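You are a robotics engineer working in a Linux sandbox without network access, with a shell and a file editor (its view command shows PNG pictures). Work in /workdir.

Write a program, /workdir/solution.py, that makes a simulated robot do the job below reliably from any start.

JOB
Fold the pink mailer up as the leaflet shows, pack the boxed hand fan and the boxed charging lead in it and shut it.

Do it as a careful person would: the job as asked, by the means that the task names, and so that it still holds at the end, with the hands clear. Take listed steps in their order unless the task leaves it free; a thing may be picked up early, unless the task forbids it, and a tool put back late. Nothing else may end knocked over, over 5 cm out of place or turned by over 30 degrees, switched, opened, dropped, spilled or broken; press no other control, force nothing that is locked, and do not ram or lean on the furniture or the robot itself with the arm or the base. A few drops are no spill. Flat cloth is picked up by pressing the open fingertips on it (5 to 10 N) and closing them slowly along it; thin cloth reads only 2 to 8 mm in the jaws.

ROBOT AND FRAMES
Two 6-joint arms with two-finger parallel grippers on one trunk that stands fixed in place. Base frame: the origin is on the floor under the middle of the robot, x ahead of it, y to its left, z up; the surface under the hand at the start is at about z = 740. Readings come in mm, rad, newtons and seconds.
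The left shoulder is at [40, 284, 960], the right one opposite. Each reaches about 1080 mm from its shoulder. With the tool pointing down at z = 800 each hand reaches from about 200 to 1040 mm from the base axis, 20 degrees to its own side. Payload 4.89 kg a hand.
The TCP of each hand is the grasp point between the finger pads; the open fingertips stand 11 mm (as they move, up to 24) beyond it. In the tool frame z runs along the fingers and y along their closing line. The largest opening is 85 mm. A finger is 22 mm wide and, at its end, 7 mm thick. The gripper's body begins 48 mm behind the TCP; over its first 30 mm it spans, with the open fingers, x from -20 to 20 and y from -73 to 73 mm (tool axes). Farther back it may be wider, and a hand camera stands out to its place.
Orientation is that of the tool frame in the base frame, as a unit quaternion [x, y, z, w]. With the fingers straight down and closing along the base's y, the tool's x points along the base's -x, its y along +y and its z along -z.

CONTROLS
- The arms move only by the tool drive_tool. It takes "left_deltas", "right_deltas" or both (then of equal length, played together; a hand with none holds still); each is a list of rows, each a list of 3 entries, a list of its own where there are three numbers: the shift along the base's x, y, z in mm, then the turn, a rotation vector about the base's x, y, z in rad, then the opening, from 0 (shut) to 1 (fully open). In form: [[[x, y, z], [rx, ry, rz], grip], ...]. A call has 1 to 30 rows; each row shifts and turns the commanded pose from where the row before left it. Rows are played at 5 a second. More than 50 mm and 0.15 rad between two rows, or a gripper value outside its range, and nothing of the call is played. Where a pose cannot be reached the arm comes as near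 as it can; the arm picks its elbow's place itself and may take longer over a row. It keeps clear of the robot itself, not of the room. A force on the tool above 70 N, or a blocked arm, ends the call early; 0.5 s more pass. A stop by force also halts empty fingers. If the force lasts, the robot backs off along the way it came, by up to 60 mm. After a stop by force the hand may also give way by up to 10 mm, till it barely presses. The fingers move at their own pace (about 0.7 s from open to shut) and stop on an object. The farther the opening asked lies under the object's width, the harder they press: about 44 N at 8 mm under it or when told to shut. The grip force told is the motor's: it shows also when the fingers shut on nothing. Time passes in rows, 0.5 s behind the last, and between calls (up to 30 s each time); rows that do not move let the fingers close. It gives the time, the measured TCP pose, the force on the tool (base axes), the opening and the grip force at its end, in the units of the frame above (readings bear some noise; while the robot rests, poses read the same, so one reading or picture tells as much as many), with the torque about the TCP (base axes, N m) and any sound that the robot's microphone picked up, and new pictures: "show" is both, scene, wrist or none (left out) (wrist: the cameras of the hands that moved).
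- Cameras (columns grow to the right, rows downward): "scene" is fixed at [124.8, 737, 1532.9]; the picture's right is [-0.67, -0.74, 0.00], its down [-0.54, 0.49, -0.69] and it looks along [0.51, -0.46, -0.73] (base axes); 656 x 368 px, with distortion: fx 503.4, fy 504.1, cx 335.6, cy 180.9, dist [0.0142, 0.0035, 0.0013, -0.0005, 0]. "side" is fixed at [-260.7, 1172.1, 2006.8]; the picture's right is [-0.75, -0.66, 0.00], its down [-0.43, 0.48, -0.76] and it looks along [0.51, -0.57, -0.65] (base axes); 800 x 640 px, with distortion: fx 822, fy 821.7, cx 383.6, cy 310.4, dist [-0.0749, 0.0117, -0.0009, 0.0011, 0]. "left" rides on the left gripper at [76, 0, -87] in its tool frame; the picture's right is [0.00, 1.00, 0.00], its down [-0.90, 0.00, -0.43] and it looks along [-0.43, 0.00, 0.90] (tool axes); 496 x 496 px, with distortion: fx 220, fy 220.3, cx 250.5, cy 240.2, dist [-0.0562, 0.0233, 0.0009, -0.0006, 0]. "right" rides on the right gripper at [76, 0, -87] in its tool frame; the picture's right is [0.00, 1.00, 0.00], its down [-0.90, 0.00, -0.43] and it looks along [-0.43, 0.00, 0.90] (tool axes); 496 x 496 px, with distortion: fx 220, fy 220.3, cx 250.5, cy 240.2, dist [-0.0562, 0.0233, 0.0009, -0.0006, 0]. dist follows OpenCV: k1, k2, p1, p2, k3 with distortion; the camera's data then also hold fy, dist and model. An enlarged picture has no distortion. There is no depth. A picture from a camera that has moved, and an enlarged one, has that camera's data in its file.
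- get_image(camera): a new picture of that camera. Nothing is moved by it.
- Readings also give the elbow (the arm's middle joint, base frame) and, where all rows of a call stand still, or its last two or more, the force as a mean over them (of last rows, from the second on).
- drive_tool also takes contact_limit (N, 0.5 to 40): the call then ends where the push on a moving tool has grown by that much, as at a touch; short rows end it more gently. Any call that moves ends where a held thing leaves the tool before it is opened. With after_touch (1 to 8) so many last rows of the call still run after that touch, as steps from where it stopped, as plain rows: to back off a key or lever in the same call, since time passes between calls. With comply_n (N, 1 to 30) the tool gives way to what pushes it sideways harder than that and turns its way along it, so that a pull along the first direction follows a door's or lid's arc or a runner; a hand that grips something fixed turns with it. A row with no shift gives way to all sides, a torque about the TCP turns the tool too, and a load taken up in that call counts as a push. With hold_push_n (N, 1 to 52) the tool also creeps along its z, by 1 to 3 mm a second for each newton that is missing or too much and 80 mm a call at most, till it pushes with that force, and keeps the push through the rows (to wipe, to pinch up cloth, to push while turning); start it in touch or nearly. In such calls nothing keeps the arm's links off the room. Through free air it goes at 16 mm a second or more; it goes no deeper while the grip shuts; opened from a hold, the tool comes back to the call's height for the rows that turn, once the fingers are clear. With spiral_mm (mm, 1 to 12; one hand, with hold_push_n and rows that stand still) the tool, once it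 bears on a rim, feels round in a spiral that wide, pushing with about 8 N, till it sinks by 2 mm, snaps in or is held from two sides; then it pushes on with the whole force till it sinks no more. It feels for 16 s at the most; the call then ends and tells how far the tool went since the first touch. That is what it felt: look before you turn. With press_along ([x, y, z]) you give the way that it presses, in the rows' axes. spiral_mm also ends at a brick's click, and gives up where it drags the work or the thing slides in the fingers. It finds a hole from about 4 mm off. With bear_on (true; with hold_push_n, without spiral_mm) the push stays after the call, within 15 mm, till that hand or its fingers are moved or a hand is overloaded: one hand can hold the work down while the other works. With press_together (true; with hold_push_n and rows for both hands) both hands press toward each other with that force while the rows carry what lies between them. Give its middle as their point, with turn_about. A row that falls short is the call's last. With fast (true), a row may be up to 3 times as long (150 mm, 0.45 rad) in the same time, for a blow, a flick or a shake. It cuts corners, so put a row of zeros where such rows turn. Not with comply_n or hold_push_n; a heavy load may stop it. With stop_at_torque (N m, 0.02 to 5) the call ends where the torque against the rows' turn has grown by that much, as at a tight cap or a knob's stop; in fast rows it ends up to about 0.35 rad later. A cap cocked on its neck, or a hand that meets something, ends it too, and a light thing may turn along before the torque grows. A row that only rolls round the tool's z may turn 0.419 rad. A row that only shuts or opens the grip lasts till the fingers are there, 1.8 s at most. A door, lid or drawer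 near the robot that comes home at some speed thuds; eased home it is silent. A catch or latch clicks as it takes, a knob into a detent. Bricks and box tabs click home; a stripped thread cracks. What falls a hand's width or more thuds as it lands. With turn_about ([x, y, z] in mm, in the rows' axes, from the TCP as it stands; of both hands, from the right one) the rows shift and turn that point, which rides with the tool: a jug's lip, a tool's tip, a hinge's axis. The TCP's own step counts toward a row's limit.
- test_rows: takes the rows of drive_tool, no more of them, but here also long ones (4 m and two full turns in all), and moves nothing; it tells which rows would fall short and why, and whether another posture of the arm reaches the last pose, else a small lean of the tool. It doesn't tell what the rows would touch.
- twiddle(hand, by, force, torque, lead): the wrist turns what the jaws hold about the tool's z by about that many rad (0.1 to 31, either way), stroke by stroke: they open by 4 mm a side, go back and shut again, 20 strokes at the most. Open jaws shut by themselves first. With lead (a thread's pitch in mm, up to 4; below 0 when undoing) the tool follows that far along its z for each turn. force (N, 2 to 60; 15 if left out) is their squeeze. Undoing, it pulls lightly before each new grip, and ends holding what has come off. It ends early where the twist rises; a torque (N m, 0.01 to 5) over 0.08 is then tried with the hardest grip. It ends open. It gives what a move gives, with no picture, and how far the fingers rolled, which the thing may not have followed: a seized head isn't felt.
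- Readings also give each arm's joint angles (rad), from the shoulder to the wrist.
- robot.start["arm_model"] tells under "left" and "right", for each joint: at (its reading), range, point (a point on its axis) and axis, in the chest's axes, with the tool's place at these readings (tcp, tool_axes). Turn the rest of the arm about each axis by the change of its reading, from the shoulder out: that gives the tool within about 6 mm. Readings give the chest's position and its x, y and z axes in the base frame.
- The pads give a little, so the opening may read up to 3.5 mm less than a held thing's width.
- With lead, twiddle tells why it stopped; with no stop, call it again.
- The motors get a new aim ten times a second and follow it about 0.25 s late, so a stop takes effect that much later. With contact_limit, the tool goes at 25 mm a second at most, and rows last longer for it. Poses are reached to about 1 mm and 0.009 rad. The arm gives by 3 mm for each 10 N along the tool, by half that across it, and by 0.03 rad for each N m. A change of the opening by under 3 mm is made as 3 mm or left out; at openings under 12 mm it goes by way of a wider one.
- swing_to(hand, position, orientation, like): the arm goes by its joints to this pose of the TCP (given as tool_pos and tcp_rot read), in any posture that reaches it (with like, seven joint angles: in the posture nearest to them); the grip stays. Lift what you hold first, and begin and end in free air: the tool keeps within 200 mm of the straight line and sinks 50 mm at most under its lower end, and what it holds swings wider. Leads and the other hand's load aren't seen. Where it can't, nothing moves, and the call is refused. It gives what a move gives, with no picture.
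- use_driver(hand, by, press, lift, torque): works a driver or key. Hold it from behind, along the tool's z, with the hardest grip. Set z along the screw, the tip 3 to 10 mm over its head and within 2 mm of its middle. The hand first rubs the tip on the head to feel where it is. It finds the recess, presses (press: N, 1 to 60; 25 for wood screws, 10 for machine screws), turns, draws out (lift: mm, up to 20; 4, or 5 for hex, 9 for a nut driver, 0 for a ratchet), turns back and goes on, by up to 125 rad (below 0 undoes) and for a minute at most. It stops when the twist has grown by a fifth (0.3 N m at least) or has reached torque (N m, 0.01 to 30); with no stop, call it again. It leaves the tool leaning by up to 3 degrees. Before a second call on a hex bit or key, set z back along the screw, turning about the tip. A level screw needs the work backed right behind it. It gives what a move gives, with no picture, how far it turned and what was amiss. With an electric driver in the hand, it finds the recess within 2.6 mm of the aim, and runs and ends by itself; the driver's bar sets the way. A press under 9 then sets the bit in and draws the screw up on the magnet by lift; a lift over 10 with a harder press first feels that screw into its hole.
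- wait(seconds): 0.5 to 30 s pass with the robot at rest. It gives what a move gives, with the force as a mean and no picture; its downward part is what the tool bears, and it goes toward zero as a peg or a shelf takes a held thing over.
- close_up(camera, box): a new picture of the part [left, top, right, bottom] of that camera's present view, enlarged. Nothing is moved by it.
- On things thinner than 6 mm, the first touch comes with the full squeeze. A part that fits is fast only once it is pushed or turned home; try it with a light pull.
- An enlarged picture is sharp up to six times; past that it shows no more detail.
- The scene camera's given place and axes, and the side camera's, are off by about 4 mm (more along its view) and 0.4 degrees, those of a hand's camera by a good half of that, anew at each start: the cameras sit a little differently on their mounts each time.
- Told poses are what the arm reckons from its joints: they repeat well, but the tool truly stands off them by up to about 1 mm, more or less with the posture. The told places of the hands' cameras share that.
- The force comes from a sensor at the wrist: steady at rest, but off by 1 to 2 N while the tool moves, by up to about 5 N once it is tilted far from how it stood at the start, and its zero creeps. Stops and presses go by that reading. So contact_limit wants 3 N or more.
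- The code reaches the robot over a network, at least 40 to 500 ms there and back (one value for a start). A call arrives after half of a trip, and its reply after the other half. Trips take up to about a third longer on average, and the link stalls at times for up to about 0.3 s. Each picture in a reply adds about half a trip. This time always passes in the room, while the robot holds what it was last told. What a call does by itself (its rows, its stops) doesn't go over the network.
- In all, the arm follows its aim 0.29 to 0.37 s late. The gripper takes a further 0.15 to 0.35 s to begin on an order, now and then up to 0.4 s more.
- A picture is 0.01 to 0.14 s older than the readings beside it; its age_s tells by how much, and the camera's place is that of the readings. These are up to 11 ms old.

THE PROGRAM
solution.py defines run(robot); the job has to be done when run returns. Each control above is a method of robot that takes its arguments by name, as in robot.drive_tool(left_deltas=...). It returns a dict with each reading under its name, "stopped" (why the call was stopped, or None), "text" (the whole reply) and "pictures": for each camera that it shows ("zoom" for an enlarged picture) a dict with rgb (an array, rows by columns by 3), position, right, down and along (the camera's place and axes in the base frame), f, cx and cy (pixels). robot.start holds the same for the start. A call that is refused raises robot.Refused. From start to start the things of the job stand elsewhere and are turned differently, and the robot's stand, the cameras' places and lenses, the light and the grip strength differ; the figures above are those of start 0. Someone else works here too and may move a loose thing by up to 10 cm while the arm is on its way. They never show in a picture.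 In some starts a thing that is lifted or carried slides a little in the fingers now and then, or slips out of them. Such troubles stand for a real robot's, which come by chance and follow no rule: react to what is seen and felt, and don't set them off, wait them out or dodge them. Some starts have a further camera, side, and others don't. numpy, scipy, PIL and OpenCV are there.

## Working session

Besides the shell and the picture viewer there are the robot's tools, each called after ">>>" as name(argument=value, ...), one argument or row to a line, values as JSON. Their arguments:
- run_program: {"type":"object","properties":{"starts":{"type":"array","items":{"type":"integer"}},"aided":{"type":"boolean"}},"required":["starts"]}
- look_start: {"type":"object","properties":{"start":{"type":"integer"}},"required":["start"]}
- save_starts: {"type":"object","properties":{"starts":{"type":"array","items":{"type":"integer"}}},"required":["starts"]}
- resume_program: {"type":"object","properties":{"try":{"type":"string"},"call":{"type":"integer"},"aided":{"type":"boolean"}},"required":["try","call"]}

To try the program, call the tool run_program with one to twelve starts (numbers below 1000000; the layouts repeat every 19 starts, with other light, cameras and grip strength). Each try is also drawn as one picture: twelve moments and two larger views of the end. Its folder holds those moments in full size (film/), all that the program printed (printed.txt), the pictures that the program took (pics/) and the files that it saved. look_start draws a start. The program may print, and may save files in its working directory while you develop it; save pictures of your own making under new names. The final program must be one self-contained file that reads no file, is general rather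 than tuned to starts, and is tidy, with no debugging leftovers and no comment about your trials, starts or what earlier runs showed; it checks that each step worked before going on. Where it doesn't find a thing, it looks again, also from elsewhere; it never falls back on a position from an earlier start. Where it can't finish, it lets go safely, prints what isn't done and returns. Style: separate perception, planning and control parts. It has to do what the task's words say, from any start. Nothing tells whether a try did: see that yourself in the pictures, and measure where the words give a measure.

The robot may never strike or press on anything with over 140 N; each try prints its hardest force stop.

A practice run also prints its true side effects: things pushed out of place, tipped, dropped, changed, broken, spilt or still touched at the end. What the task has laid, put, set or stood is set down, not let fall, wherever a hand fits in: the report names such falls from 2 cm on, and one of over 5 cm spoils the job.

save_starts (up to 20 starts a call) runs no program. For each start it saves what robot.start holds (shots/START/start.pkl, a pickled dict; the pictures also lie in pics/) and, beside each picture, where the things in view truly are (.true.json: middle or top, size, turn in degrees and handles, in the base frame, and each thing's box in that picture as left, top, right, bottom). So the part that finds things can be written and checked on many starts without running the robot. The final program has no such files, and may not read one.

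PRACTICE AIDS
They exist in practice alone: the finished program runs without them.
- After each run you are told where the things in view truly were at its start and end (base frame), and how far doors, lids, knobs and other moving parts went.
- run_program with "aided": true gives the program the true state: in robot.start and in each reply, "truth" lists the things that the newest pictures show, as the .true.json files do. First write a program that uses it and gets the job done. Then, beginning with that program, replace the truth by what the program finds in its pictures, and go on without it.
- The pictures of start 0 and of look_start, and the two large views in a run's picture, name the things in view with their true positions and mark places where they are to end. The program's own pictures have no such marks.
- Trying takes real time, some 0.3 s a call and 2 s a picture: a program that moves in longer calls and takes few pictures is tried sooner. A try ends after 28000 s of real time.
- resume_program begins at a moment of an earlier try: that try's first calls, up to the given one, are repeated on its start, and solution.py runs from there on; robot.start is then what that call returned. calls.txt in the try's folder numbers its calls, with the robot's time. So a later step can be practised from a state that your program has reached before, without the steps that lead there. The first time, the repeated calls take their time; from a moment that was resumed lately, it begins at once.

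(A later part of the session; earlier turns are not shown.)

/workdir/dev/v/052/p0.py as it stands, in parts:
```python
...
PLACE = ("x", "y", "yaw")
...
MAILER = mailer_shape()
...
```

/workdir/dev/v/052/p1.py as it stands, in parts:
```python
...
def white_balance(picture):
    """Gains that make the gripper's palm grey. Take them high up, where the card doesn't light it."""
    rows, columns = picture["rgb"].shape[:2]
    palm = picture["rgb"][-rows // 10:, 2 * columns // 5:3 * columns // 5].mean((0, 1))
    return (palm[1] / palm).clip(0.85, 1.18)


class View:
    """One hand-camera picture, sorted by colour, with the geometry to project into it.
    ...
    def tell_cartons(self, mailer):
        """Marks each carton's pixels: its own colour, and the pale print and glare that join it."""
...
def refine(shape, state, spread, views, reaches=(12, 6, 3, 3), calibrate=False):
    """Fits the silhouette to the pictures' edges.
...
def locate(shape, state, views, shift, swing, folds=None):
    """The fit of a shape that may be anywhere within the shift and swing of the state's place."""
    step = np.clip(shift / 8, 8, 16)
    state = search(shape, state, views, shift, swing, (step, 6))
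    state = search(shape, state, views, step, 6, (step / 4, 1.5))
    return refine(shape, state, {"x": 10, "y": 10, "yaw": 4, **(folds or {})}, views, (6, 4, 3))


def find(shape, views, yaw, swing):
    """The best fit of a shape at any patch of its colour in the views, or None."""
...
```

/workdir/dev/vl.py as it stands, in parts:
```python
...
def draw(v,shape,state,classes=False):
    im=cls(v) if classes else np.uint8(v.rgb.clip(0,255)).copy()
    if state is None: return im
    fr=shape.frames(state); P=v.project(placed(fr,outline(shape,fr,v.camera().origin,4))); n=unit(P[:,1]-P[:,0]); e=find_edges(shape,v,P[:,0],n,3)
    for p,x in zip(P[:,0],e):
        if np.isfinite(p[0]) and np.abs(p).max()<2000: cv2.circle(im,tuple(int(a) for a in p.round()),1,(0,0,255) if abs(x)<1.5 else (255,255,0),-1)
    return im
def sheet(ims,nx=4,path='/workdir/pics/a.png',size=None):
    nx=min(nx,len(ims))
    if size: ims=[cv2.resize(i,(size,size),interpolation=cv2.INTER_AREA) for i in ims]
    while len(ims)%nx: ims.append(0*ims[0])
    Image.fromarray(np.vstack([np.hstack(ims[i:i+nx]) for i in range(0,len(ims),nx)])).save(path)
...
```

>>> run_program(
  starts=[204,205,214,212,218,201],
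)

```text
start 204: the program ran to its end; ended at 695 s after 371 calls; force stops 0; side effects: none; picture: runs/052_start204/film.png
truly, at the start (base frame, mm): pink mailer middle [570.0, 144.0, 741.0], turned -73.0 degrees; boxed hand fan middle [519.0, -159.0, 758.0], turned 141.0 degrees; pink mailer inside top [574.0, 145.0, 743.0], turned -73.0 degrees; boxed charging lead middle [648.0, -187.0, 749.0], turned -92.0 degrees; electric cross screwdriver middle [563.0, -471.0, 899.0], turned 0.0 degrees; cross screwdriver middle [648.0, -471.0, 841.0], turned 0.0 degrees; way bar (green end pushed in: it drives in; red: o middle [563.0, -476.0, 848.0], slid to 5.0 (shut -5.0, open 5.0); electric cross screwdriver shaft middle [563.0, -470.0, 795.0], turned to -0.0 degrees (shut 0.0, open 360.0); pink mailer right inner wall middle [635.0, -74.0, 741.0], turned to 0.0 degrees (shut 90.0, open 0.0); pink mailer right wall top middle [624.0, -35.0, 741.0], turned to 0.0 degrees (shut 90.0, open 0.0); pink mailer left outer wall middle [529.0, 284.0, 741.0], turned to -0.0 degrees (shut 90.0, open 0.0); pink mailer left back ear middle [630.0, 303.0, 741.0], turned to 0.0 degrees (shut 90.0, open 0.0); pink mailer back wall middle [670.0, 174.0, 741.0], turned to -0.0 degrees (shut 90.0, open 0.0); pink mailer left wall top middle [517.0, 323.0, 741.0], turned to 0.0 degrees (shut 90.0, open 0.0); boxed spare switch middle [891.0, -346.0, 760.0], turned -90.0 degrees; pink mailer right outer wall middle [612.0, 4.0, 741.0], turned to -0.0 degrees (shut 90.0, open 0.0)
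truly, at the end (base frame, mm): pink mailer middle [647.0, 99.0, 741.0], turned -89.0 degrees; boxed hand fan middle [626.0, 101.0, 761.0], turned 91.0 degrees; pink mailer inside top [651.0, 99.0, 743.0], turned -89.0 degrees; boxed charging lead middle [680.0, 101.0, 752.0], turned -88.0 degrees; pink mailer left wall top middle [645.0, 204.0, 817.0], turned to 88.4 degrees (shut 90.0, open 0.0); pink mailer right wall top middle [649.0, -6.0, 817.0], turned to 88.3 degrees (shut 90.0, open 0.0); pink mailer left lid wing middle [645.0, 197.0, 787.0], turned to 89.2 degrees (shut 90.0, open 0.0); pink mailer right lid wing middle [649.0, 2.0, 787.0], turned to 89.2 degrees (shut 90.0, open 0.0); pink mailer left outer wall middle [645.0, 208.0, 779.0], turned to 89.6 degrees (shut 90.0, open 0.0); pink mailer right outer wall middle [649.0, -9.0, 779.0], turned to 89.6 degrees (shut 90.0, open 0.0); pink mailer left back ear middle [680.0, 205.0, 777.0], turned to 89.6 degrees (shut 90.0, open 0.0); pink mailer right back ear middle [685.0, -5.0, 777.0], turned to 89.6 degrees (shut 90.0, open 0.0); pink mailer left inner wall middle [645.0, 201.0, 780.0], turned to 91.0 degrees (shut 90.0, open 0.0); pink mailer right inner wall middle [649.0, -2.0, 780.0], turned to 91.2 degrees (shut 90.0, open 0.0); pink mailer right front ear middle [612.0, -7.0, 778.0], turned to 89.6 degrees (shut 90.0, open 0.0); pink mailer left front ear middle [608.0, 203.0, 778.0], turned to 89.6 degrees (shut 90.0, open 0.0)
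truly, parts that move: way bar (green end pushed in: it drives in; red: o slides from -5 (shut) to 5 (open) mm: 5 at the start, 5 to 5 on the way, 5 at the end; electric cross screwdriver shaft turns from 0 (shut) to 360 (open) degrees: -0 at the start, -0 to -0 on the way, -0 at the end; pink mailer right inner wall turns from 90 (shut) to 0 (open) degrees: 0 at the start, 0 to 108.8 on the way, 91.2 at the end; pink mailer right wall top turns from 90 (shut) to 0 (open) degrees: 0 at the start, -0.8 to 99.6 on the way, 88.3 at the end; pink mailer left outer wall turns from 90 (shut) to 0 (open) degrees: -0 at the start, -0.7 to 90.3 on the way, 89.6 at the end; pink mailer left back ear turns from 90 (shut) to 0 (open) degrees: 0 at the start, -38.1 to 151.9 on the way, 89.6 at the end; pink mailer back wall turns from 90 (shut) to 0 (open) degrees: -0 at the start, -0 to 150.6 on the way, 91 at the end; pink mailer left wall top turns from 90 (shut) to 0 (open) degrees: 0 at the start, -0.8 to 99.6 on the way, 88.4 at the end
The mailer is folded, packed and shut.

start 205: the program ran to its end; ended at 73 s after 44 calls; force stops 0; side effects: none; picture: runs/052_start205/film.png
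truly, at the start (base frame, mm): pink mailer middle [622.0, 173.0, 741.0], turned -105.0 degrees; boxed hand fan middle [669.0, -186.0, 758.0], turned -85.0 degrees; pink mailer inside top [626.0, 172.0, 743.0], turned -105.0 degrees; boxed charging lead middle [872.0, -131.0, 749.0], turned -150.0 degrees; pink mailer left front ear middle [557.0, 330.0, 741.0], turned to -0.0 degrees (shut 90.0, open 0.0); pink mailer left outer wall middle [659.0, 314.0, 741.0], turned to -0.0 degrees (shut 90.0, open 0.0); pink mailer front wall middle [521.0, 200.0, 741.0], turned to 0.0 degrees (shut 90.0, open 0.0); pink mailer left wall top middle [670.0, 354.0, 741.0], turned to 0.0 degrees (shut 90.0, open 0.0); pink mailer left inner wall middle [680.0, 393.0, 741.0], turned to 0.0 degrees (shut 90.0, open 0.0); pink mailer left back ear middle [756.0, 277.0, 741.0], turned to 0.0 degrees (shut 90.0, open 0.0); pink mailer back wall middle [722.0, 147.0, 741.0], turned to -0.0 degrees (shut 90.0, open 0.0); electric cross screwdriver middle [613.0, -521.0, 899.0], turned 0.0 degrees; pink mailer right front ear middle [488.0, 69.0, 741.0], turned to -0.0 degrees (shut 90.0, open 0.0); pink mailer right inner wall middle [563.0, -46.0, 741.0], turned to 0.0 degrees (shut 90.0, open 0.0); pink mailer right outer wall middle [584.0, 32.0, 741.0], turned to -0.0 degrees (shut 90.0, open 0.0); cross screwdriver middle [698.0, -521.0, 841.0], turned 0.0 degrees
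truly, at the end (base frame, mm): pink mailer middle [622.0, 173.0, 741.0], turned -105.0 degrees; boxed hand fan middle [669.0, -186.0, 758.0], turned -85.0 degrees; pink mailer inside top [626.0, 172.0, 743.0], turned -105.0 degrees; boxed charging lead middle [872.0, -131.0, 749.0], turned -150.0 degrees; pink mailer left outer wall middle [659.0, 314.0, 741.0], turned to -0.0 degrees (shut 90.0, open 0.0); pink mailer right back ear middle [686.0, 16.0, 741.0], turned to 0.0 degrees (shut 90.0, open 0.0); pink mailer left wall top middle [670.0, 354.0, 741.0], turned to 0.0 degrees (shut 90.0, open 0.0); pink mailer right outer wall middle [584.0, 32.0, 741.0], turned to -0.0 degrees (shut 90.0, open 0.0); pink mailer left inner wall middle [680.0, 393.0, 741.0], turned to 0.0 degrees (shut 90.0, open 0.0); pink mailer right wall top middle [574.0, -7.0, 741.0], turned to 0.0 degrees (shut 90.0, open 0.0); pink mailer left back ear middle [756.0, 277.0, 741.0], turned to 0.0 degrees (shut 90.0, open 0.0); pink mailer left front ear middle [557.0, 330.0, 741.0], turned to -0.0 degrees (shut 90.0, open 0.0); pink mailer right inner wall middle [563.0, -46.0, 741.0], turned to 0.0 degrees (shut 90.0, open 0.0); pink mailer back wall middle [722.0, 147.0, 741.0], turned to -0.0 degrees (shut 90.0, open 0.0); pink mailer right lid wing middle [790.0, -1.0, 741.0], turned to 0.0 degrees (shut 90.0, open 0.0); pink mailer right front ear middle [488.0, 69.0, 741.0], turned to -0.0 degrees (shut 90.0, open 0.0)
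truly, parts that move: pink mailer left front ear turns from 90 (shut) to 0 (open) degrees: -0 at the start, -0 to -0 on the way, -0 at the end; pink mailer left outer wall turns from 90 (shut) to 0 (open) degrees: -0 at the start, -0 to -0 on the way, -0 at the end; pink mailer front wall turns from 90 (shut) to 0 (open) degrees: 0 at the start, 0 to 0 on the way, 0 at the end; pink mailer left wall top turns from 90 (shut) to 0 (open) degrees: 0 at the start, 0 to 0 on the way, 0 at the end; pink mailer left inner wall turns from 90 (shut) to 0 (open) degrees: 0 at the start, 0 to 0 on the way, 0 at the end; pink mailer left back ear turns from 90 (shut) to 0 (open) degrees: 0 at the start, 0 to 0 on the way, 0 at the end; pink mailer back wall turns from 90 (shut) to 0 (open) degrees: -0 at the start, -0 to -0 on the way, -0 at the end; pink mailer right front ear turns from 90 (shut) to 0 (open) degrees: -0 at the start, -0 to -0 on the way, -0 at the end
Stopped: the flat mailer was not found. Not done: find the mailer; fold the front wall up; make room to fold; fold the back wall up; fold the ears in; roll the side walls over; find the goods; pack the boxed charging lead; pack the boxed hand fan; bend the tuck flap; shut the lid.

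start 214: the program ran to its end; ended at 686 s after 358 calls; force stops 0; side effects: none; picture: runs/052_start214/film.png
truly, at the start (base frame, mm): pink mailer middle [672.0, 166.0, 741.0], turned -92.0 degrees; boxed hand fan middle [630.0, -182.0, 758.0], turned 29.0 degrees; pink mailer inside top [676.0, 166.0, 743.0], turned -92.0 degrees; boxed charging lead middle [840.0, -142.0, 749.0], turned -35.0 degrees; pink mailer left wall top middle [678.0, 353.0, 741.0], turned to 0.0 degrees (shut 90.0, open 0.0); pink mailer left inner wall middle [680.0, 393.0, 741.0], turned to 0.0 degrees (shut 90.0, open 0.0); pink mailer left front ear middle [574.0, 305.0, 741.0], turned to -0.0 degrees (shut 90.0, open 0.0); pink mailer left outer wall middle [677.0, 312.0, 741.0], turned to -0.0 degrees (shut 90.0, open 0.0); pink mailer right inner wall middle [664.0, -61.0, 741.0], turned to 0.0 degrees (shut 90.0, open 0.0); pink mailer right wall top middle [665.0, -20.0, 741.0], turned to 0.0 degrees (shut 90.0, open 0.0); pink mailer left back ear middle [779.0, 298.0, 741.0], turned to 0.0 degrees (shut 90.0, open 0.0); pink mailer front wall middle [568.0, 170.0, 741.0], turned to 0.0 degrees (shut 90.0, open 0.0); pink mailer right front ear middle [564.0, 35.0, 741.0], turned to -0.0 degrees (shut 90.0, open 0.0); pink mailer right outer wall middle [667.0, 20.0, 741.0], turned to -0.0 degrees (shut 90.0, open 0.0); electric cross screwdriver middle [663.0, -521.0, 899.0], turned 0.0 degrees; pink mailer back wall middle [776.0, 163.0, 741.0], turned to -0.0 degrees (shut 90.0, open 0.0)
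truly, at the end (base frame, mm): pink mailer middle [659.0, 117.0, 741.0], turned -90.0 degrees; boxed hand fan middle [638.0, 119.0, 761.0], turned 90.0 degrees; boxed charging lead middle [692.0, 115.0, 752.0], turned -90.0 degrees; pink mailer right wall top middle [660.0, 11.0, 817.0], turned to 89.2 degrees (shut 90.0, open 0.0); pink mailer left wall top middle [659.0, 222.0, 817.0], turned to 89.7 degrees (shut 90.0, open 0.0); pink mailer right lid wing middle [660.0, 19.0, 787.0], turned to 89.2 degrees (shut 90.0, open 0.0); pink mailer right outer wall middle [660.0, 8.0, 779.0], turned to 89.6 degrees (shut 90.0, open 0.0); pink mailer left lid wing middle [659.0, 214.0, 787.0], turned to 89.2 degrees (shut 90.0, open 0.0); pink mailer left outer wall middle [659.0, 225.0, 779.0], turned to 89.6 degrees (shut 90.0, open 0.0); pink mailer left back ear middle [694.0, 222.0, 777.0], turned to 89.6 degrees (shut 90.0, open 0.0); pink mailer right back ear middle [695.0, 12.0, 777.0], turned to 89.6 degrees (shut 90.0, open 0.0); pink mailer right inner wall middle [660.0, 15.0, 780.0], turned to 90.3 degrees (shut 90.0, open 0.0); pink mailer left inner wall middle [659.0, 218.0, 780.0], turned to 89.7 degrees (shut 90.0, open 0.0); pink mailer right front ear middle [623.0, 11.0, 778.0], turned to 89.6 degrees (shut 90.0, open 0.0); pink mailer left front ear middle [622.0, 221.0, 778.0], turned to 89.6 degrees (shut 90.0, open 0.0); pink mailer lid middle [659.0, 117.0, 815.0], turned to 90.2 degrees (shut 90.0, open 0.0)
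truly, parts that move: pink mailer left wall top turns from 90 (shut) to 0 (open) degrees: 0 at the start, -0.8 to 99.7 on the way, 89.7 at the end; pink mailer left inner wall turns from 90 (shut) to 0 (open) degrees: 0 at the start, 0 to 109.2 on the way, 89.7 at the end; pink mailer left front ear turns from 90 (shut) to 0 (open) degrees: -0 at the start, -33.9 to 155.2 on the way, 89.6 at the end; pink mailer left outer wall turns from 90 (shut) to 0 (open) degrees: -0 at the start, -0.4 to 90.3 on the way, 89.6 at the end; pink mailer right inner wall turns from 90 (shut) to 0 (open) degrees: 0 at the start, 0 to 109.4 on the way, 90.3 at the end; pink mailer right wall top turns from 90 (shut) to 0 (open) degrees: 0 at the start, -0.8 to 99.4 on the way, 89.2 at the end; pink mailer left back ear turns from 90 (shut) to 0 (open) degrees: 0 at the start, -36.5 to 152.4 on the way, 89.6 at the end; pink mailer front wall turns from 90 (shut) to 0 (open) degrees: 0 at the start, 0 to 148.6 on the way, 89.3 at the end
The mailer is folded, packed and shut.

start 212: the program ran to its end; ended at 806 s after 358 calls; force stops 0; side effects: none; picture: runs/052_start212/film.png
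truly, at the start (base frame, mm): pink mailer middle [589.0, 142.0, 741.0], turned -85.0 degrees; boxed hand fan middle [652.0, -192.0, 758.0], turned 171.0 degrees; pink mailer inside top [593.0, 142.0, 743.0], turned -85.0 degrees; boxed charging lead middle [903.0, -57.0, 749.0], turned 30.0 degrees; electric cross screwdriver middle [613.0, -471.0, 899.0], turned 0.0 degrees; cross screwdriver middle [698.0, -471.0, 841.0], turned 0.0 degrees; way bar (green end pushed in: it drives in; red: o middle [613.0, -476.0, 848.0], slid to 5.0 (shut -5.0, open 5.0); pink mailer left outer wall middle [576.0, 287.0, 741.0], turned to -0.0 degrees (shut 90.0, open 0.0); electric cross screwdriver shaft middle [613.0, -470.0, 795.0], turned to -0.0 degrees (shut 0.0, open 360.0); pink mailer left front ear middle [475.0, 267.0, 741.0], turned to -0.0 degrees (shut 90.0, open 0.0); pink mailer left wall top middle [573.0, 328.0, 741.0], turned to 0.0 degrees (shut 90.0, open 0.0); pink mailer front wall middle [486.0, 133.0, 741.0], turned to 0.0 degrees (shut 90.0, open 0.0); pink mailer left inner wall middle [569.0, 368.0, 741.0], turned to 0.0 degrees (shut 90.0, open 0.0); pink mailer left back ear middle [680.0, 285.0, 741.0], turned to 0.0 degrees (shut 90.0, open 0.0); pink mailer back wall middle [693.0, 151.0, 741.0], turned to -0.0 degrees (shut 90.0, open 0.0); pink mailer right inner wall middle [609.0, -85.0, 741.0], turned to 0.0 degrees (shut 90.0, open 0.0)
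truly, at the end (base frame, mm): pink mailer middle [648.0, 94.0, 741.0], turned -91.0 degrees; boxed hand fan middle [623.0, 95.0, 761.0], turned -91.0 degrees; pink mailer inside top [652.0, 94.0, 743.0], turned -91.0 degrees; boxed charging lead middle [679.0, 94.0, 752.0], turned 89.0 degrees; pink mailer left wall top middle [649.0, 199.0, 817.0], turned to 88.2 degrees (shut 90.0, open 0.0); pink mailer right wall top middle [647.0, -11.0, 817.0], turned to 88.9 degrees (shut 90.0, open 0.0); pink mailer right lid wing middle [647.0, -4.0, 786.0], turned to 89.2 degrees (shut 90.0, open 0.0); pink mailer right outer wall middle [646.0, -15.0, 779.0], turned to 89.6 degrees (shut 90.0, open 0.0); pink mailer left outer wall middle [649.0, 202.0, 779.0], turned to 89.6 degrees (shut 90.0, open 0.0); pink mailer left lid wing middle [650.0, 191.0, 786.0], turned to 89.2 degrees (shut 90.0, open 0.0); pink mailer right back ear middle [682.0, -12.0, 777.0], turned to 89.6 degrees (shut 90.0, open 0.0); pink mailer left back ear middle [685.0, 198.0, 777.0], turned to 89.6 degrees (shut 90.0, open 0.0); pink mailer right inner wall middle [647.0, -8.0, 780.0], turned to 90.5 degrees (shut 90.0, open 0.0); pink mailer left inner wall middle [649.0, 195.0, 780.0], turned to 91.2 degrees (shut 90.0, open 0.0); pink mailer left front ear middle [612.0, 199.0, 778.0], turned to 89.6 degrees (shut 90.0, open 0.0); pink mailer right front ear middle [610.0, -11.0, 778.0], turned to 89.6 degrees (shut 90.0, open 0.0)
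truly, parts that move: way bar (green end pushed in: it drives in; red: o slides from -5 (shut) to 5 (open) mm: 5 at the start, 5 to 5 on the way, 5 at the end; pink mailer left outer wall turns from 90 (shut) to 0 (open) degrees: -0 at the start, -0.2 to 90.3 on the way, 89.6 at the end; electric cross screwdriver shaft turns from 0 (shut) to 360 (open) degrees: -0 at the start, -0 to -0 on the way, -0 at the end; pink mailer left front ear turns from 90 (shut) to 0 (open) degrees: -0 at the start, -33.7 to 153.8 on the way, 89.6 at the end; pink mailer left wall top turns from 90 (shut) to 0 (open) degrees: 0 at the start, -0.8 to 98.7 on the way, 88.2 at the end; pink mailer front wall turns from 90 (shut) to 0 (open) degrees: 0 at the start, 0 to 148.6 on the way, 89.3 at the end; pink mailer left inner wall turns from 90 (shut) to 0 (open) degrees: 0 at the start, 0 to 107 on the way, 91.2 at the end; pink mailer left back ear turns from 90 (shut) to 0 (open) degrees: 0 at the start, -32.3 to 151.1 on the way, 89.6 at the end
The mailer is folded, packed and shut.

start 218: the program ran to its end; ended at 636 s after 358 calls; force stops 0; side effects: none; picture: runs/052_start218/film.png
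truly, at the start (base frame, mm): pink mailer middle [631.0, 104.0, 741.0], turned -91.0 degrees; boxed hand fan middle [778.0, -234.0, 758.0], turned -87.0 degrees; pink mailer inside top [635.0, 104.0, 743.0], turned -91.0 degrees; boxed charging lead middle [874.0, -177.0, 749.0], turned -83.0 degrees; pink mailer left outer wall middle [632.0, 250.0, 741.0], turned to -0.0 degrees (shut 90.0, open 0.0); pink mailer left wall top middle [633.0, 291.0, 741.0], turned to 0.0 degrees (shut 90.0, open 0.0); pink mailer left inner wall middle [633.0, 331.0, 741.0], turned to 0.0 degrees (shut 90.0, open 0.0); pink mailer left back ear middle [735.0, 238.0, 741.0], turned to 0.0 degrees (shut 90.0, open 0.0); pink mailer left front ear middle [530.0, 240.0, 741.0], turned to -0.0 degrees (shut 90.0, open 0.0); pink mailer back wall middle [735.0, 103.0, 741.0], turned to -0.0 degrees (shut 90.0, open 0.0); pink mailer front wall middle [527.0, 105.0, 741.0], turned to 0.0 degrees (shut 90.0, open 0.0); pink mailer left lid wing middle [839.0, 228.0, 741.0], turned to 0.0 degrees (shut 90.0, open 0.0); electric cross screwdriver middle [663.0, -571.0, 899.0], turned 0.0 degrees; pink mailer lid middle [838.0, 102.0, 741.0], turned to -0.0 degrees (shut 90.0, open 0.0); pink mailer right inner wall middle [629.0, -123.0, 741.0], turned to 0.0 degrees (shut 90.0, open 0.0); way bar (green end pushed in: it drives in; red: o middle [663.0, -576.0, 848.0], slid to 5.0 (shut -5.0, open 5.0)
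truly, at the end (base frame, mm): pink mailer middle [646.0, 95.0, 741.0], turned -89.0 degrees; boxed hand fan middle [622.0, 95.0, 761.0], turned -89.0 degrees; pink mailer inside top [650.0, 95.0, 743.0], turned -89.0 degrees; boxed charging lead middle [677.0, 95.0, 752.0], turned -90.0 degrees; pink mailer left wall top middle [644.0, 200.0, 817.0], turned to 89.4 degrees (shut 90.0, open 0.0); pink mailer right wall top middle [647.0, -11.0, 817.0], turned to 90.0 degrees (shut 90.0, open 0.0); pink mailer left lid wing middle [645.0, 192.0, 787.0], turned to 89.2 degrees (shut 90.0, open 0.0); pink mailer right lid wing middle [647.0, -3.0, 787.0], turned to 89.2 degrees (shut 90.0, open 0.0); pink mailer right outer wall middle [647.0, -14.0, 779.0], turned to 89.6 degrees (shut 90.0, open 0.0); pink mailer left outer wall middle [644.0, 203.0, 779.0], turned to 89.6 degrees (shut 90.0, open 0.0); pink mailer right back ear middle [683.0, -10.0, 777.0], turned to 89.6 degrees (shut 90.0, open 0.0); pink mailer left back ear middle [680.0, 200.0, 777.0], turned to 89.6 degrees (shut 90.0, open 0.0); pink mailer left inner wall middle [644.0, 196.0, 780.0], turned to 90.1 degrees (shut 90.0, open 0.0); pink mailer right inner wall middle [647.0, -7.0, 780.0], turned to 89.5 degrees (shut 90.0, open 0.0); pink mailer right front ear middle [610.0, -11.0, 778.0], turned to 89.6 degrees (shut 90.0, open 0.0); pink mailer left front ear middle [608.0, 199.0, 778.0], turned to 89.6 degrees (shut 90.0, open 0.0)
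truly, parts that move: pink mailer left outer wall turns from 90 (shut) to 0 (open) degrees: -0 at the start, -0.4 to 90.3 on the way, 89.6 at the end; pink mailer left wall top turns from 90 (shut) to 0 (open) degrees: 0 at the start, -0.8 to 99.7 on the way, 89.4 at the end; pink mailer left inner wall turns from 90 (shut) to 0 (open) degrees: 0 at the start, 0 to 110.1 on the way, 90.1 at the end; pink mailer left back ear turns from 90 (shut) to 0 (open) degrees: 0 at the start, -33.6 to 152.2 on the way, 89.6 at the end; pink mailer left front ear turns from 90 (shut) to 0 (open) degrees: -0 at the start, -35.9 to 154.2 on the way, 89.6 at the end; pink mailer back wall turns from 90 (shut) to 0 (open) degrees: -0 at the start, -0 to 149.5 on the way, 91 at the end; pink mailer front wall turns from 90 (shut) to 0 (open) degrees: 0 at the start, 0 to 149.1 on the way, 89.3 at the end; pink mailer left lid wing turns from 90 (shut) to 0 (open) degrees: 0 at the start, 0 to 96.6 on the way, 89.2 at the end
The mailer is folded, packed and shut.

start 201: the program ran to its end; ended at 668 s after 358 calls; force stops 0; side effects: none; picture: runs/052_start201/film.png
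truly, at the start (base frame, mm): pink mailer middle [691.0, 200.0, 741.0], turned -64.0 degrees; boxed hand fan middle [625.0, -52.0, 758.0], turned -40.0 degrees; pink mailer inside top [694.0, 202.0, 743.0], turned -64.0 degrees; boxed charging lead middle [784.0, -134.0, 749.0], turned -145.0 degrees; electric cross screwdriver middle [663.0, -421.0, 899.0], turned 0.0 degrees; way bar (green end pushed in: it drives in; red: o middle [663.0, -426.0, 848.0], slid to 5.0 (shut -5.0, open 5.0); cross screwdriver middle [748.0, -421.0, 841.0], turned 0.0 degrees; pink mailer left back ear middle [725.0, 366.0, 741.0], turned to 0.0 degrees (shut 90.0, open 0.0); pink mailer left wall top middle [610.0, 369.0, 741.0], turned to 0.0 degrees (shut 90.0, open 0.0); pink mailer left outer wall middle [628.0, 332.0, 741.0], turned to -0.0 degrees (shut 90.0, open 0.0); pink mailer left inner wall middle [593.0, 405.0, 741.0], turned to 0.0 degrees (shut 90.0, open 0.0); electric cross screwdriver shaft middle [663.0, -420.0, 795.0], turned to -0.0 degrees (shut 0.0, open 360.0); pink mailer left lid wing middle [823.0, 403.0, 741.0], turned to 0.0 degrees (shut 90.0, open 0.0); pink mailer left front ear middle [540.0, 278.0, 741.0], turned to -0.0 degrees (shut 90.0, open 0.0); pink mailer back wall middle [785.0, 245.0, 741.0], turned to -0.0 degrees (shut 90.0, open 0.0); pink mailer lid middle [877.0, 289.0, 741.0], turned to -0.0 degrees (shut 90.0, open 0.0)
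truly, at the end (base frame, mm): pink mailer middle [680.0, 187.0, 741.0], turned -90.0 degrees; boxed hand fan middle [656.0, 188.0, 761.0], turned -90.0 degrees; pink mailer inside top [684.0, 188.0, 743.0], turned -90.0 degrees; pink mailer right wall top middle [681.0, 82.0, 817.0], turned to 88.1 degrees (shut 90.0, open 0.0); pink mailer left wall top middle [680.0, 293.0, 816.0], turned to 91.0 degrees (shut 90.0, open 0.0); pink mailer right outer wall middle [681.0, 79.0, 779.0], turned to 89.6 degrees (shut 90.0, open 0.0); pink mailer right lid wing middle [681.0, 90.0, 786.0], turned to 89.2 degrees (shut 90.0, open 0.0); pink mailer left outer wall middle [680.0, 296.0, 779.0], turned to 89.6 degrees (shut 90.0, open 0.0); pink mailer left lid wing middle [680.0, 285.0, 786.0], turned to 89.2 degrees (shut 90.0, open 0.0); pink mailer right back ear middle [716.0, 83.0, 777.0], turned to 89.6 degrees (shut 90.0, open 0.0); pink mailer left back ear middle [715.0, 293.0, 777.0], turned to 89.6 degrees (shut 90.0, open 0.0); pink mailer right inner wall middle [681.0, 86.0, 780.0], turned to 91.4 degrees (shut 90.0, open 0.0); pink mailer left inner wall middle [680.0, 289.0, 779.0], turned to 88.5 degrees (shut 90.0, open 0.0); pink mailer right front ear middle [644.0, 82.0, 778.0], turned to 89.6 degrees (shut 90.0, open 0.0); pink mailer left front ear middle [643.0, 292.0, 778.0], turned to 89.6 degrees (shut 90.0, open 0.0); pink mailer lid middle [680.0, 187.0, 814.0], turned to 91.0 degrees (shut 90.0, open 0.0)
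truly, parts that move: way bar (green end pushed in: it drives in; red: o slides from -5 (shut) to 5 (open) mm: 5 at the start, 5 to 5 on the way, 5 at the end; pink mailer left back ear turns from 90 (shut) to 0 (open) degrees: 0 at the start, -34.4 to 151.8 on the way, 89.6 at the end; pink mailer left wall top turns from 90 (shut) to 0 (open) degrees: 0 at the start, -0.9 to 99.6 on the way, 91 at the end; pink mailer left outer wall turns from 90 (shut) to 0 (open) degrees: -0 at the start, -0.8 to 90.3 on the way, 89.6 at the end; pink mailer left inner wall turns from 90 (shut) to 0 (open) degrees: 0 at the start, 0 to 99.9 on the way, 88.5 at the end; electric cross screwdriver shaft turns from 0 (shut) to 360 (open) degrees: -0 at the start, -0 to -0 on the way, -0 at the end; pink mailer left lid wing turns from 90 (shut) to 0 (open) degrees: 0 at the start, 0 to 96.3 on the way, 89.2 at the end; pink mailer left front ear turns from 90 (shut) to 0 (open) degrees: -0 at the start, -29.4 to 153 on the way, 89.6 at the end
The mailer is folded, packed and shut.
```

```bash
cd /workdir/dev; ls ../runs/052_start205/pics/*.png | xargs -n1 basename | tr '\n' ' '; cut -c1-70 ../runs/052_start205/calls.txt | head -12; cat > t6.py <<'E'
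import sys; from vl import *
d=glob.glob(f'/workdir/runs/{sys.argv[1]}*')[0]
G=[int(l.split()[0]) for l in open(d+'/calls.txt') if 'get_image' in l]
P=[pic(d,n,c) for n,c in zip(G[:4],['left','right']*2)]
g=[white_balance(p) for p in P[:2]]; print(g); M=[np.zeros(6),np.zeros(6)]
V=[View(p,M[i%2],g[i%2]) for i,p in enumerate(P)]
f=find(MAILER,V[:2],-90,72); print(f and ({k:round(f.state[k],1) for k in PLACE},f[1:]))
s=locate(MAILER,f.state,V[2:],24,6); print({k:round(s.state[k],1) for k in PLACE},s[1:])
for v in V: v.tell_cartons(f.state)
sheet([draw(v,MAILER,(f if i<2 else s).state,c) for c in (0,1) for i,v in enumerate(V)],size=440)
E
python3 t6.py 052_start205
```

```text
000_left.png 000_right.png 000_scene.png 000_side.png 003_left.png 004_right.png 008_left.png 009_right.png 013_left.png 014_right.png 018_left.png 019_right.png 023_left.png 024_right.png 028_left.png 029_right.png 033_left.png 034_right.png 038_left.png 039_right.png 043_left.png 044_right.png 048_left.png 049_right.png 1 1.7 s drive_tool
2 2.7 s wait
3 2.8 s get_image
4 2.9 s get_image
5 11.2 s drive_tool
6 12.2 s wait
7 12.2 s get_image
8 12.4 s get_image
9 16.2 s drive_tool
10 17.2 s wait
11 17.3 s get_image
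12 17.4 s get_image
[array([1. , 1. , 1.1]), array([1., 1., 1.])]
({'x': np.float64(620.7), 'y': np.float64(174.0), 'yaw': np.float64(-104.7)}, (321, np.float64(0.8916666666666667), np.True_))
{'x': np.float64(623.0), 'y': np.float64(172.5), 'yaw': np.float64(-104.9)} (281, np.float64(0.49471830985915494), np.False_)
```

View /workdir/pics/a.png

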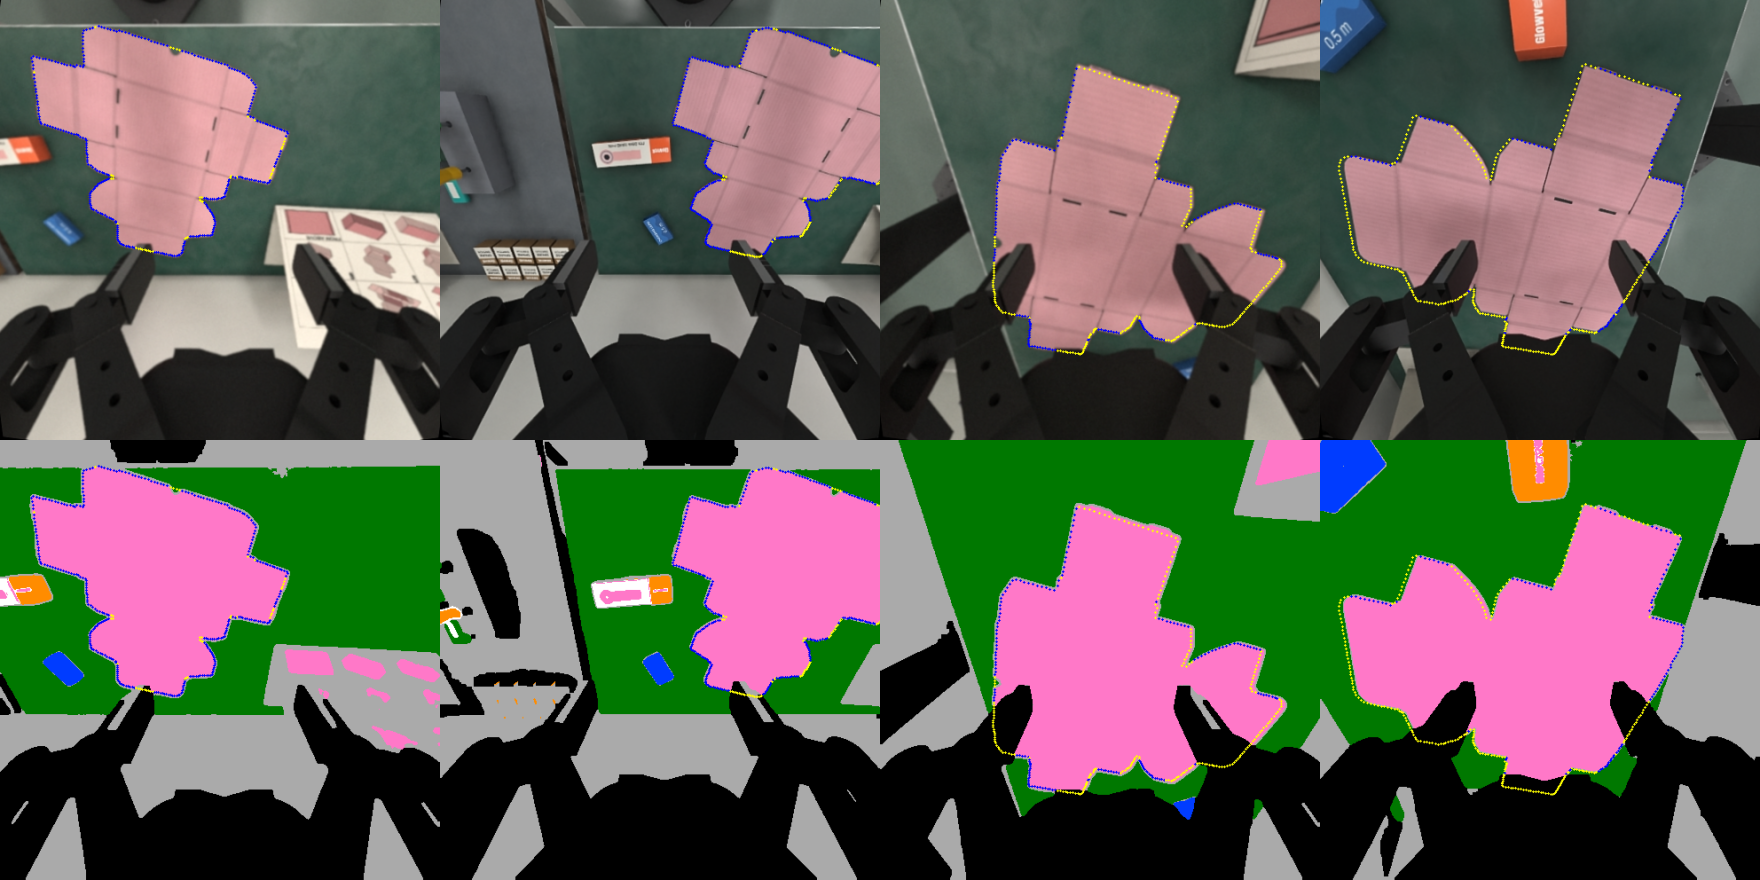

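```bash
cd /workdir/dev; cat > t7.py <<'E'
import sys; from vl import *
from multiprocessing import Pool
def one(d):
  try:
    G=[int(l.split()[0]) for l in open(d+'/calls.txt') if 'get_image' in l]
    if G[:4]!=[3,4,7,8] or not glob.glob(d+'/pics/003_left.png'): return
    F=sorted(glob.glob(d+'/pics/*.png'),key=lambda f:int(f.split('/')[-1].split('_')[0]))
    if len(F)<len(G): return
    P=[pic(d,n,c) for n,c in zip(G[:4],['left','right']*2)]
  except Exception as e: return
  g=[white_balance(p) for p in P[:2]]; M=[np.zeros(6),np.zeros(6)]
  V=[View(p,M[i%2],g[i%2]) for i,p in enumerate(P)]
  fs=[find(MAILER,[v],-90,72) for v in V[:2]]; f=max([x for x in fs if x],key=merit)
  s=locate(MAILER,f.state,V[2:],24,6)
  c=refine(MAILER,s.state,{"x":20,"y":20,"yaw":5},V,calibrate=True)
  return f"{d[14:]} first {[x and round(float(x.share),2) for x in fs]} second {s.share:.2f} d{np.hypot(*(s.state[k]-f.state[k] for k in 'xy')):.1f} cal {c.share:.2f} {M[0][:3]} {M[1][:3]}"
D={}
for d in sorted(glob.glob('/workdir/runs/0[45]*')): D.setdefault(d.split('_')[-1],[]).append(d)
with Pool(4) as p:
    seen=set()
    for r in p.map(one,[d for v in D.values() for d in v]):
        if r and r.split()[0][4:] not in seen: print(r); seen.add(r.split()[0][4:])
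E
OMP_NUM_THREADS=1 python3 t7.py; grep -n "locate(" f/p*.py
```

```text
042_start5 first [0.95, 0.93] second 0.67 d7.2 cal 0.93 [ 2.3 -1.1 -4.6] [ 0.1 -1.2 -2.4]
043_start11 first [0.93, 0.93] second 0.73 d2.2 cal 0.94 [ 0.9 -0.2  2.9] [ 0.9 -0.7  0.3]
043_start13 first [0.95, 0.95] second 0.62 d2.1 cal 0.95 [ 0.2 -4.3 -0.5] [0.9 1.7 1. ]
043_start4 first [0.93, 0.85] second 0.81 d1.9 cal 0.93 [-1.5  1.1  0.5] [1.9 0.3 2.1]
045_start0 first [0.96, 0.96] second 0.92 d1.4 cal 0.95 [1.  2.4 0.5] [-1.8  0.1  0.7]
045_start1 first [0.72, 0.96] second 0.56 d5.1 cal 0.95 [ 0.8 -2.5  5. ] [ 0.7 -0.7 -1.9]
045_start10 first [0.93, 0.94] second 0.54 d1.9 cal 0.92 [1.6 0.5 1.8] [ 1.8  2.6 -0.9]
045_start12 first [0.96, 0.98] second 0.56 d5.5 cal 0.95 [-0.1  2.2  1.6] [-1.1  1.8 -0.2]
045_start3 first [0.79, 0.94] second 0.66 d2.6 cal 0.93 [-1.  -0.6 -6.6] [ 1.2  1.2 -1.2]
045_start9 first [0.91, 0.94] second 0.50 d3.2 cal 0.94 [-2.2  1.2  3.9] [-0.9  0.4 -1.5]
049_start115 first [0.97, 0.94] second 0.91 d1.2 cal 0.94 [-2.1 -0.8 -1.3] [0.5 0.5 0.4]
049_start116 first [0.53, 0.95] second 0.56 d5.5 cal 0.95 [ 1.2 -1.7  6.4] [-1.5 -1.9  0.2]
049_start119 first [0.86, 0.93] second 0.70 d2.6 cal 0.94 [-0.8  0.1  3.6] [-0.3 -1.7 -2.7]
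049_start120 first [0.92, 0.94] second 0.58 d0.6 cal 0.92 [ 0.7 -3.5  0.1] [-0.4  1.  -1.8]
049_start124 first [0.88, 0.94] second 0.69 d3.6 cal 0.93 [-1.8 -1.   2.2] [ 1.   0.5 -1.8]
049_start130 first [0.9, 0.94] second 0.89 d5.4 cal 0.93 [0.  2.3 2.1] [ 2.  -1.4 -2.3]
049_start131 first [0.89, 0.93] second 0.76 d5.7 cal 0.94 [-1.6  1.8  3.6] [0.5 2.4 1.4]
049_start132 first [0.87, 0.95] second 0.61 d9.0 cal 0.93 [ 0.4 -0.6  3.5] [-0.3  4.8  4.7]
050_start121 first [0.92, 0.92] second 0.65 d5.0 cal 0.92 [ 0.9 -0.2 -1. ] [ 2.9 -1.  -2.2]
050_start122 first [0.52, 0.94] second 0.59 d0.8 cal 0.94 [-1.5 -2.6  7.2] [-0.6  0.6 -0.8]
052_start201 first [0.95, 0.77] second 0.56 d3.8 cal 0.93 [-0.4  0.5 -5.1] [-2.4 -0.3  3.4]
052_start204 first [0.97, 0.96] second 0.78 d3.9 cal 0.95 [ 0.4 -0.3 -1.7] [-1.3 -1.9 -2.3]
052_start205 first [0.89, 0.92] second 0.49 d2.7 cal 0.94 [-0.9 -1.3  3.7] [-0.9  1.  -3.9]
052_start212 first [0.97, 0.93] second 0.62 d4.3 cal 0.94 [ 0.6 -2.9 -2.2] [0.4 1.8 0.5]
052_start214 first [0.95, 0.93] second 0.62 d1.4 cal 0.93 [-2.5 -0.7 -2.2] [ 0.1 -0.9 -4.4]
052_start218 first [0.9, 0.93] second 0.88 d0.4 cal 0.91 [-0.7 -0.7  0.9] [-0.8 -0.  -0.3]
f/p1.py:200:def locate(shape, state, views, shift, swing, folds=None):
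f/p1.py:223:            fits.append(locate(shape, guess, [view], shape.radius, swing))
f/p3.py:159:                state = scan_folds(MAILER, locate(MAILER, self.mailer, views, 128, 36).state, views, checked)
f/p3.py:190:        second = locate(MAILER, first.state, low, 24, 6)
```

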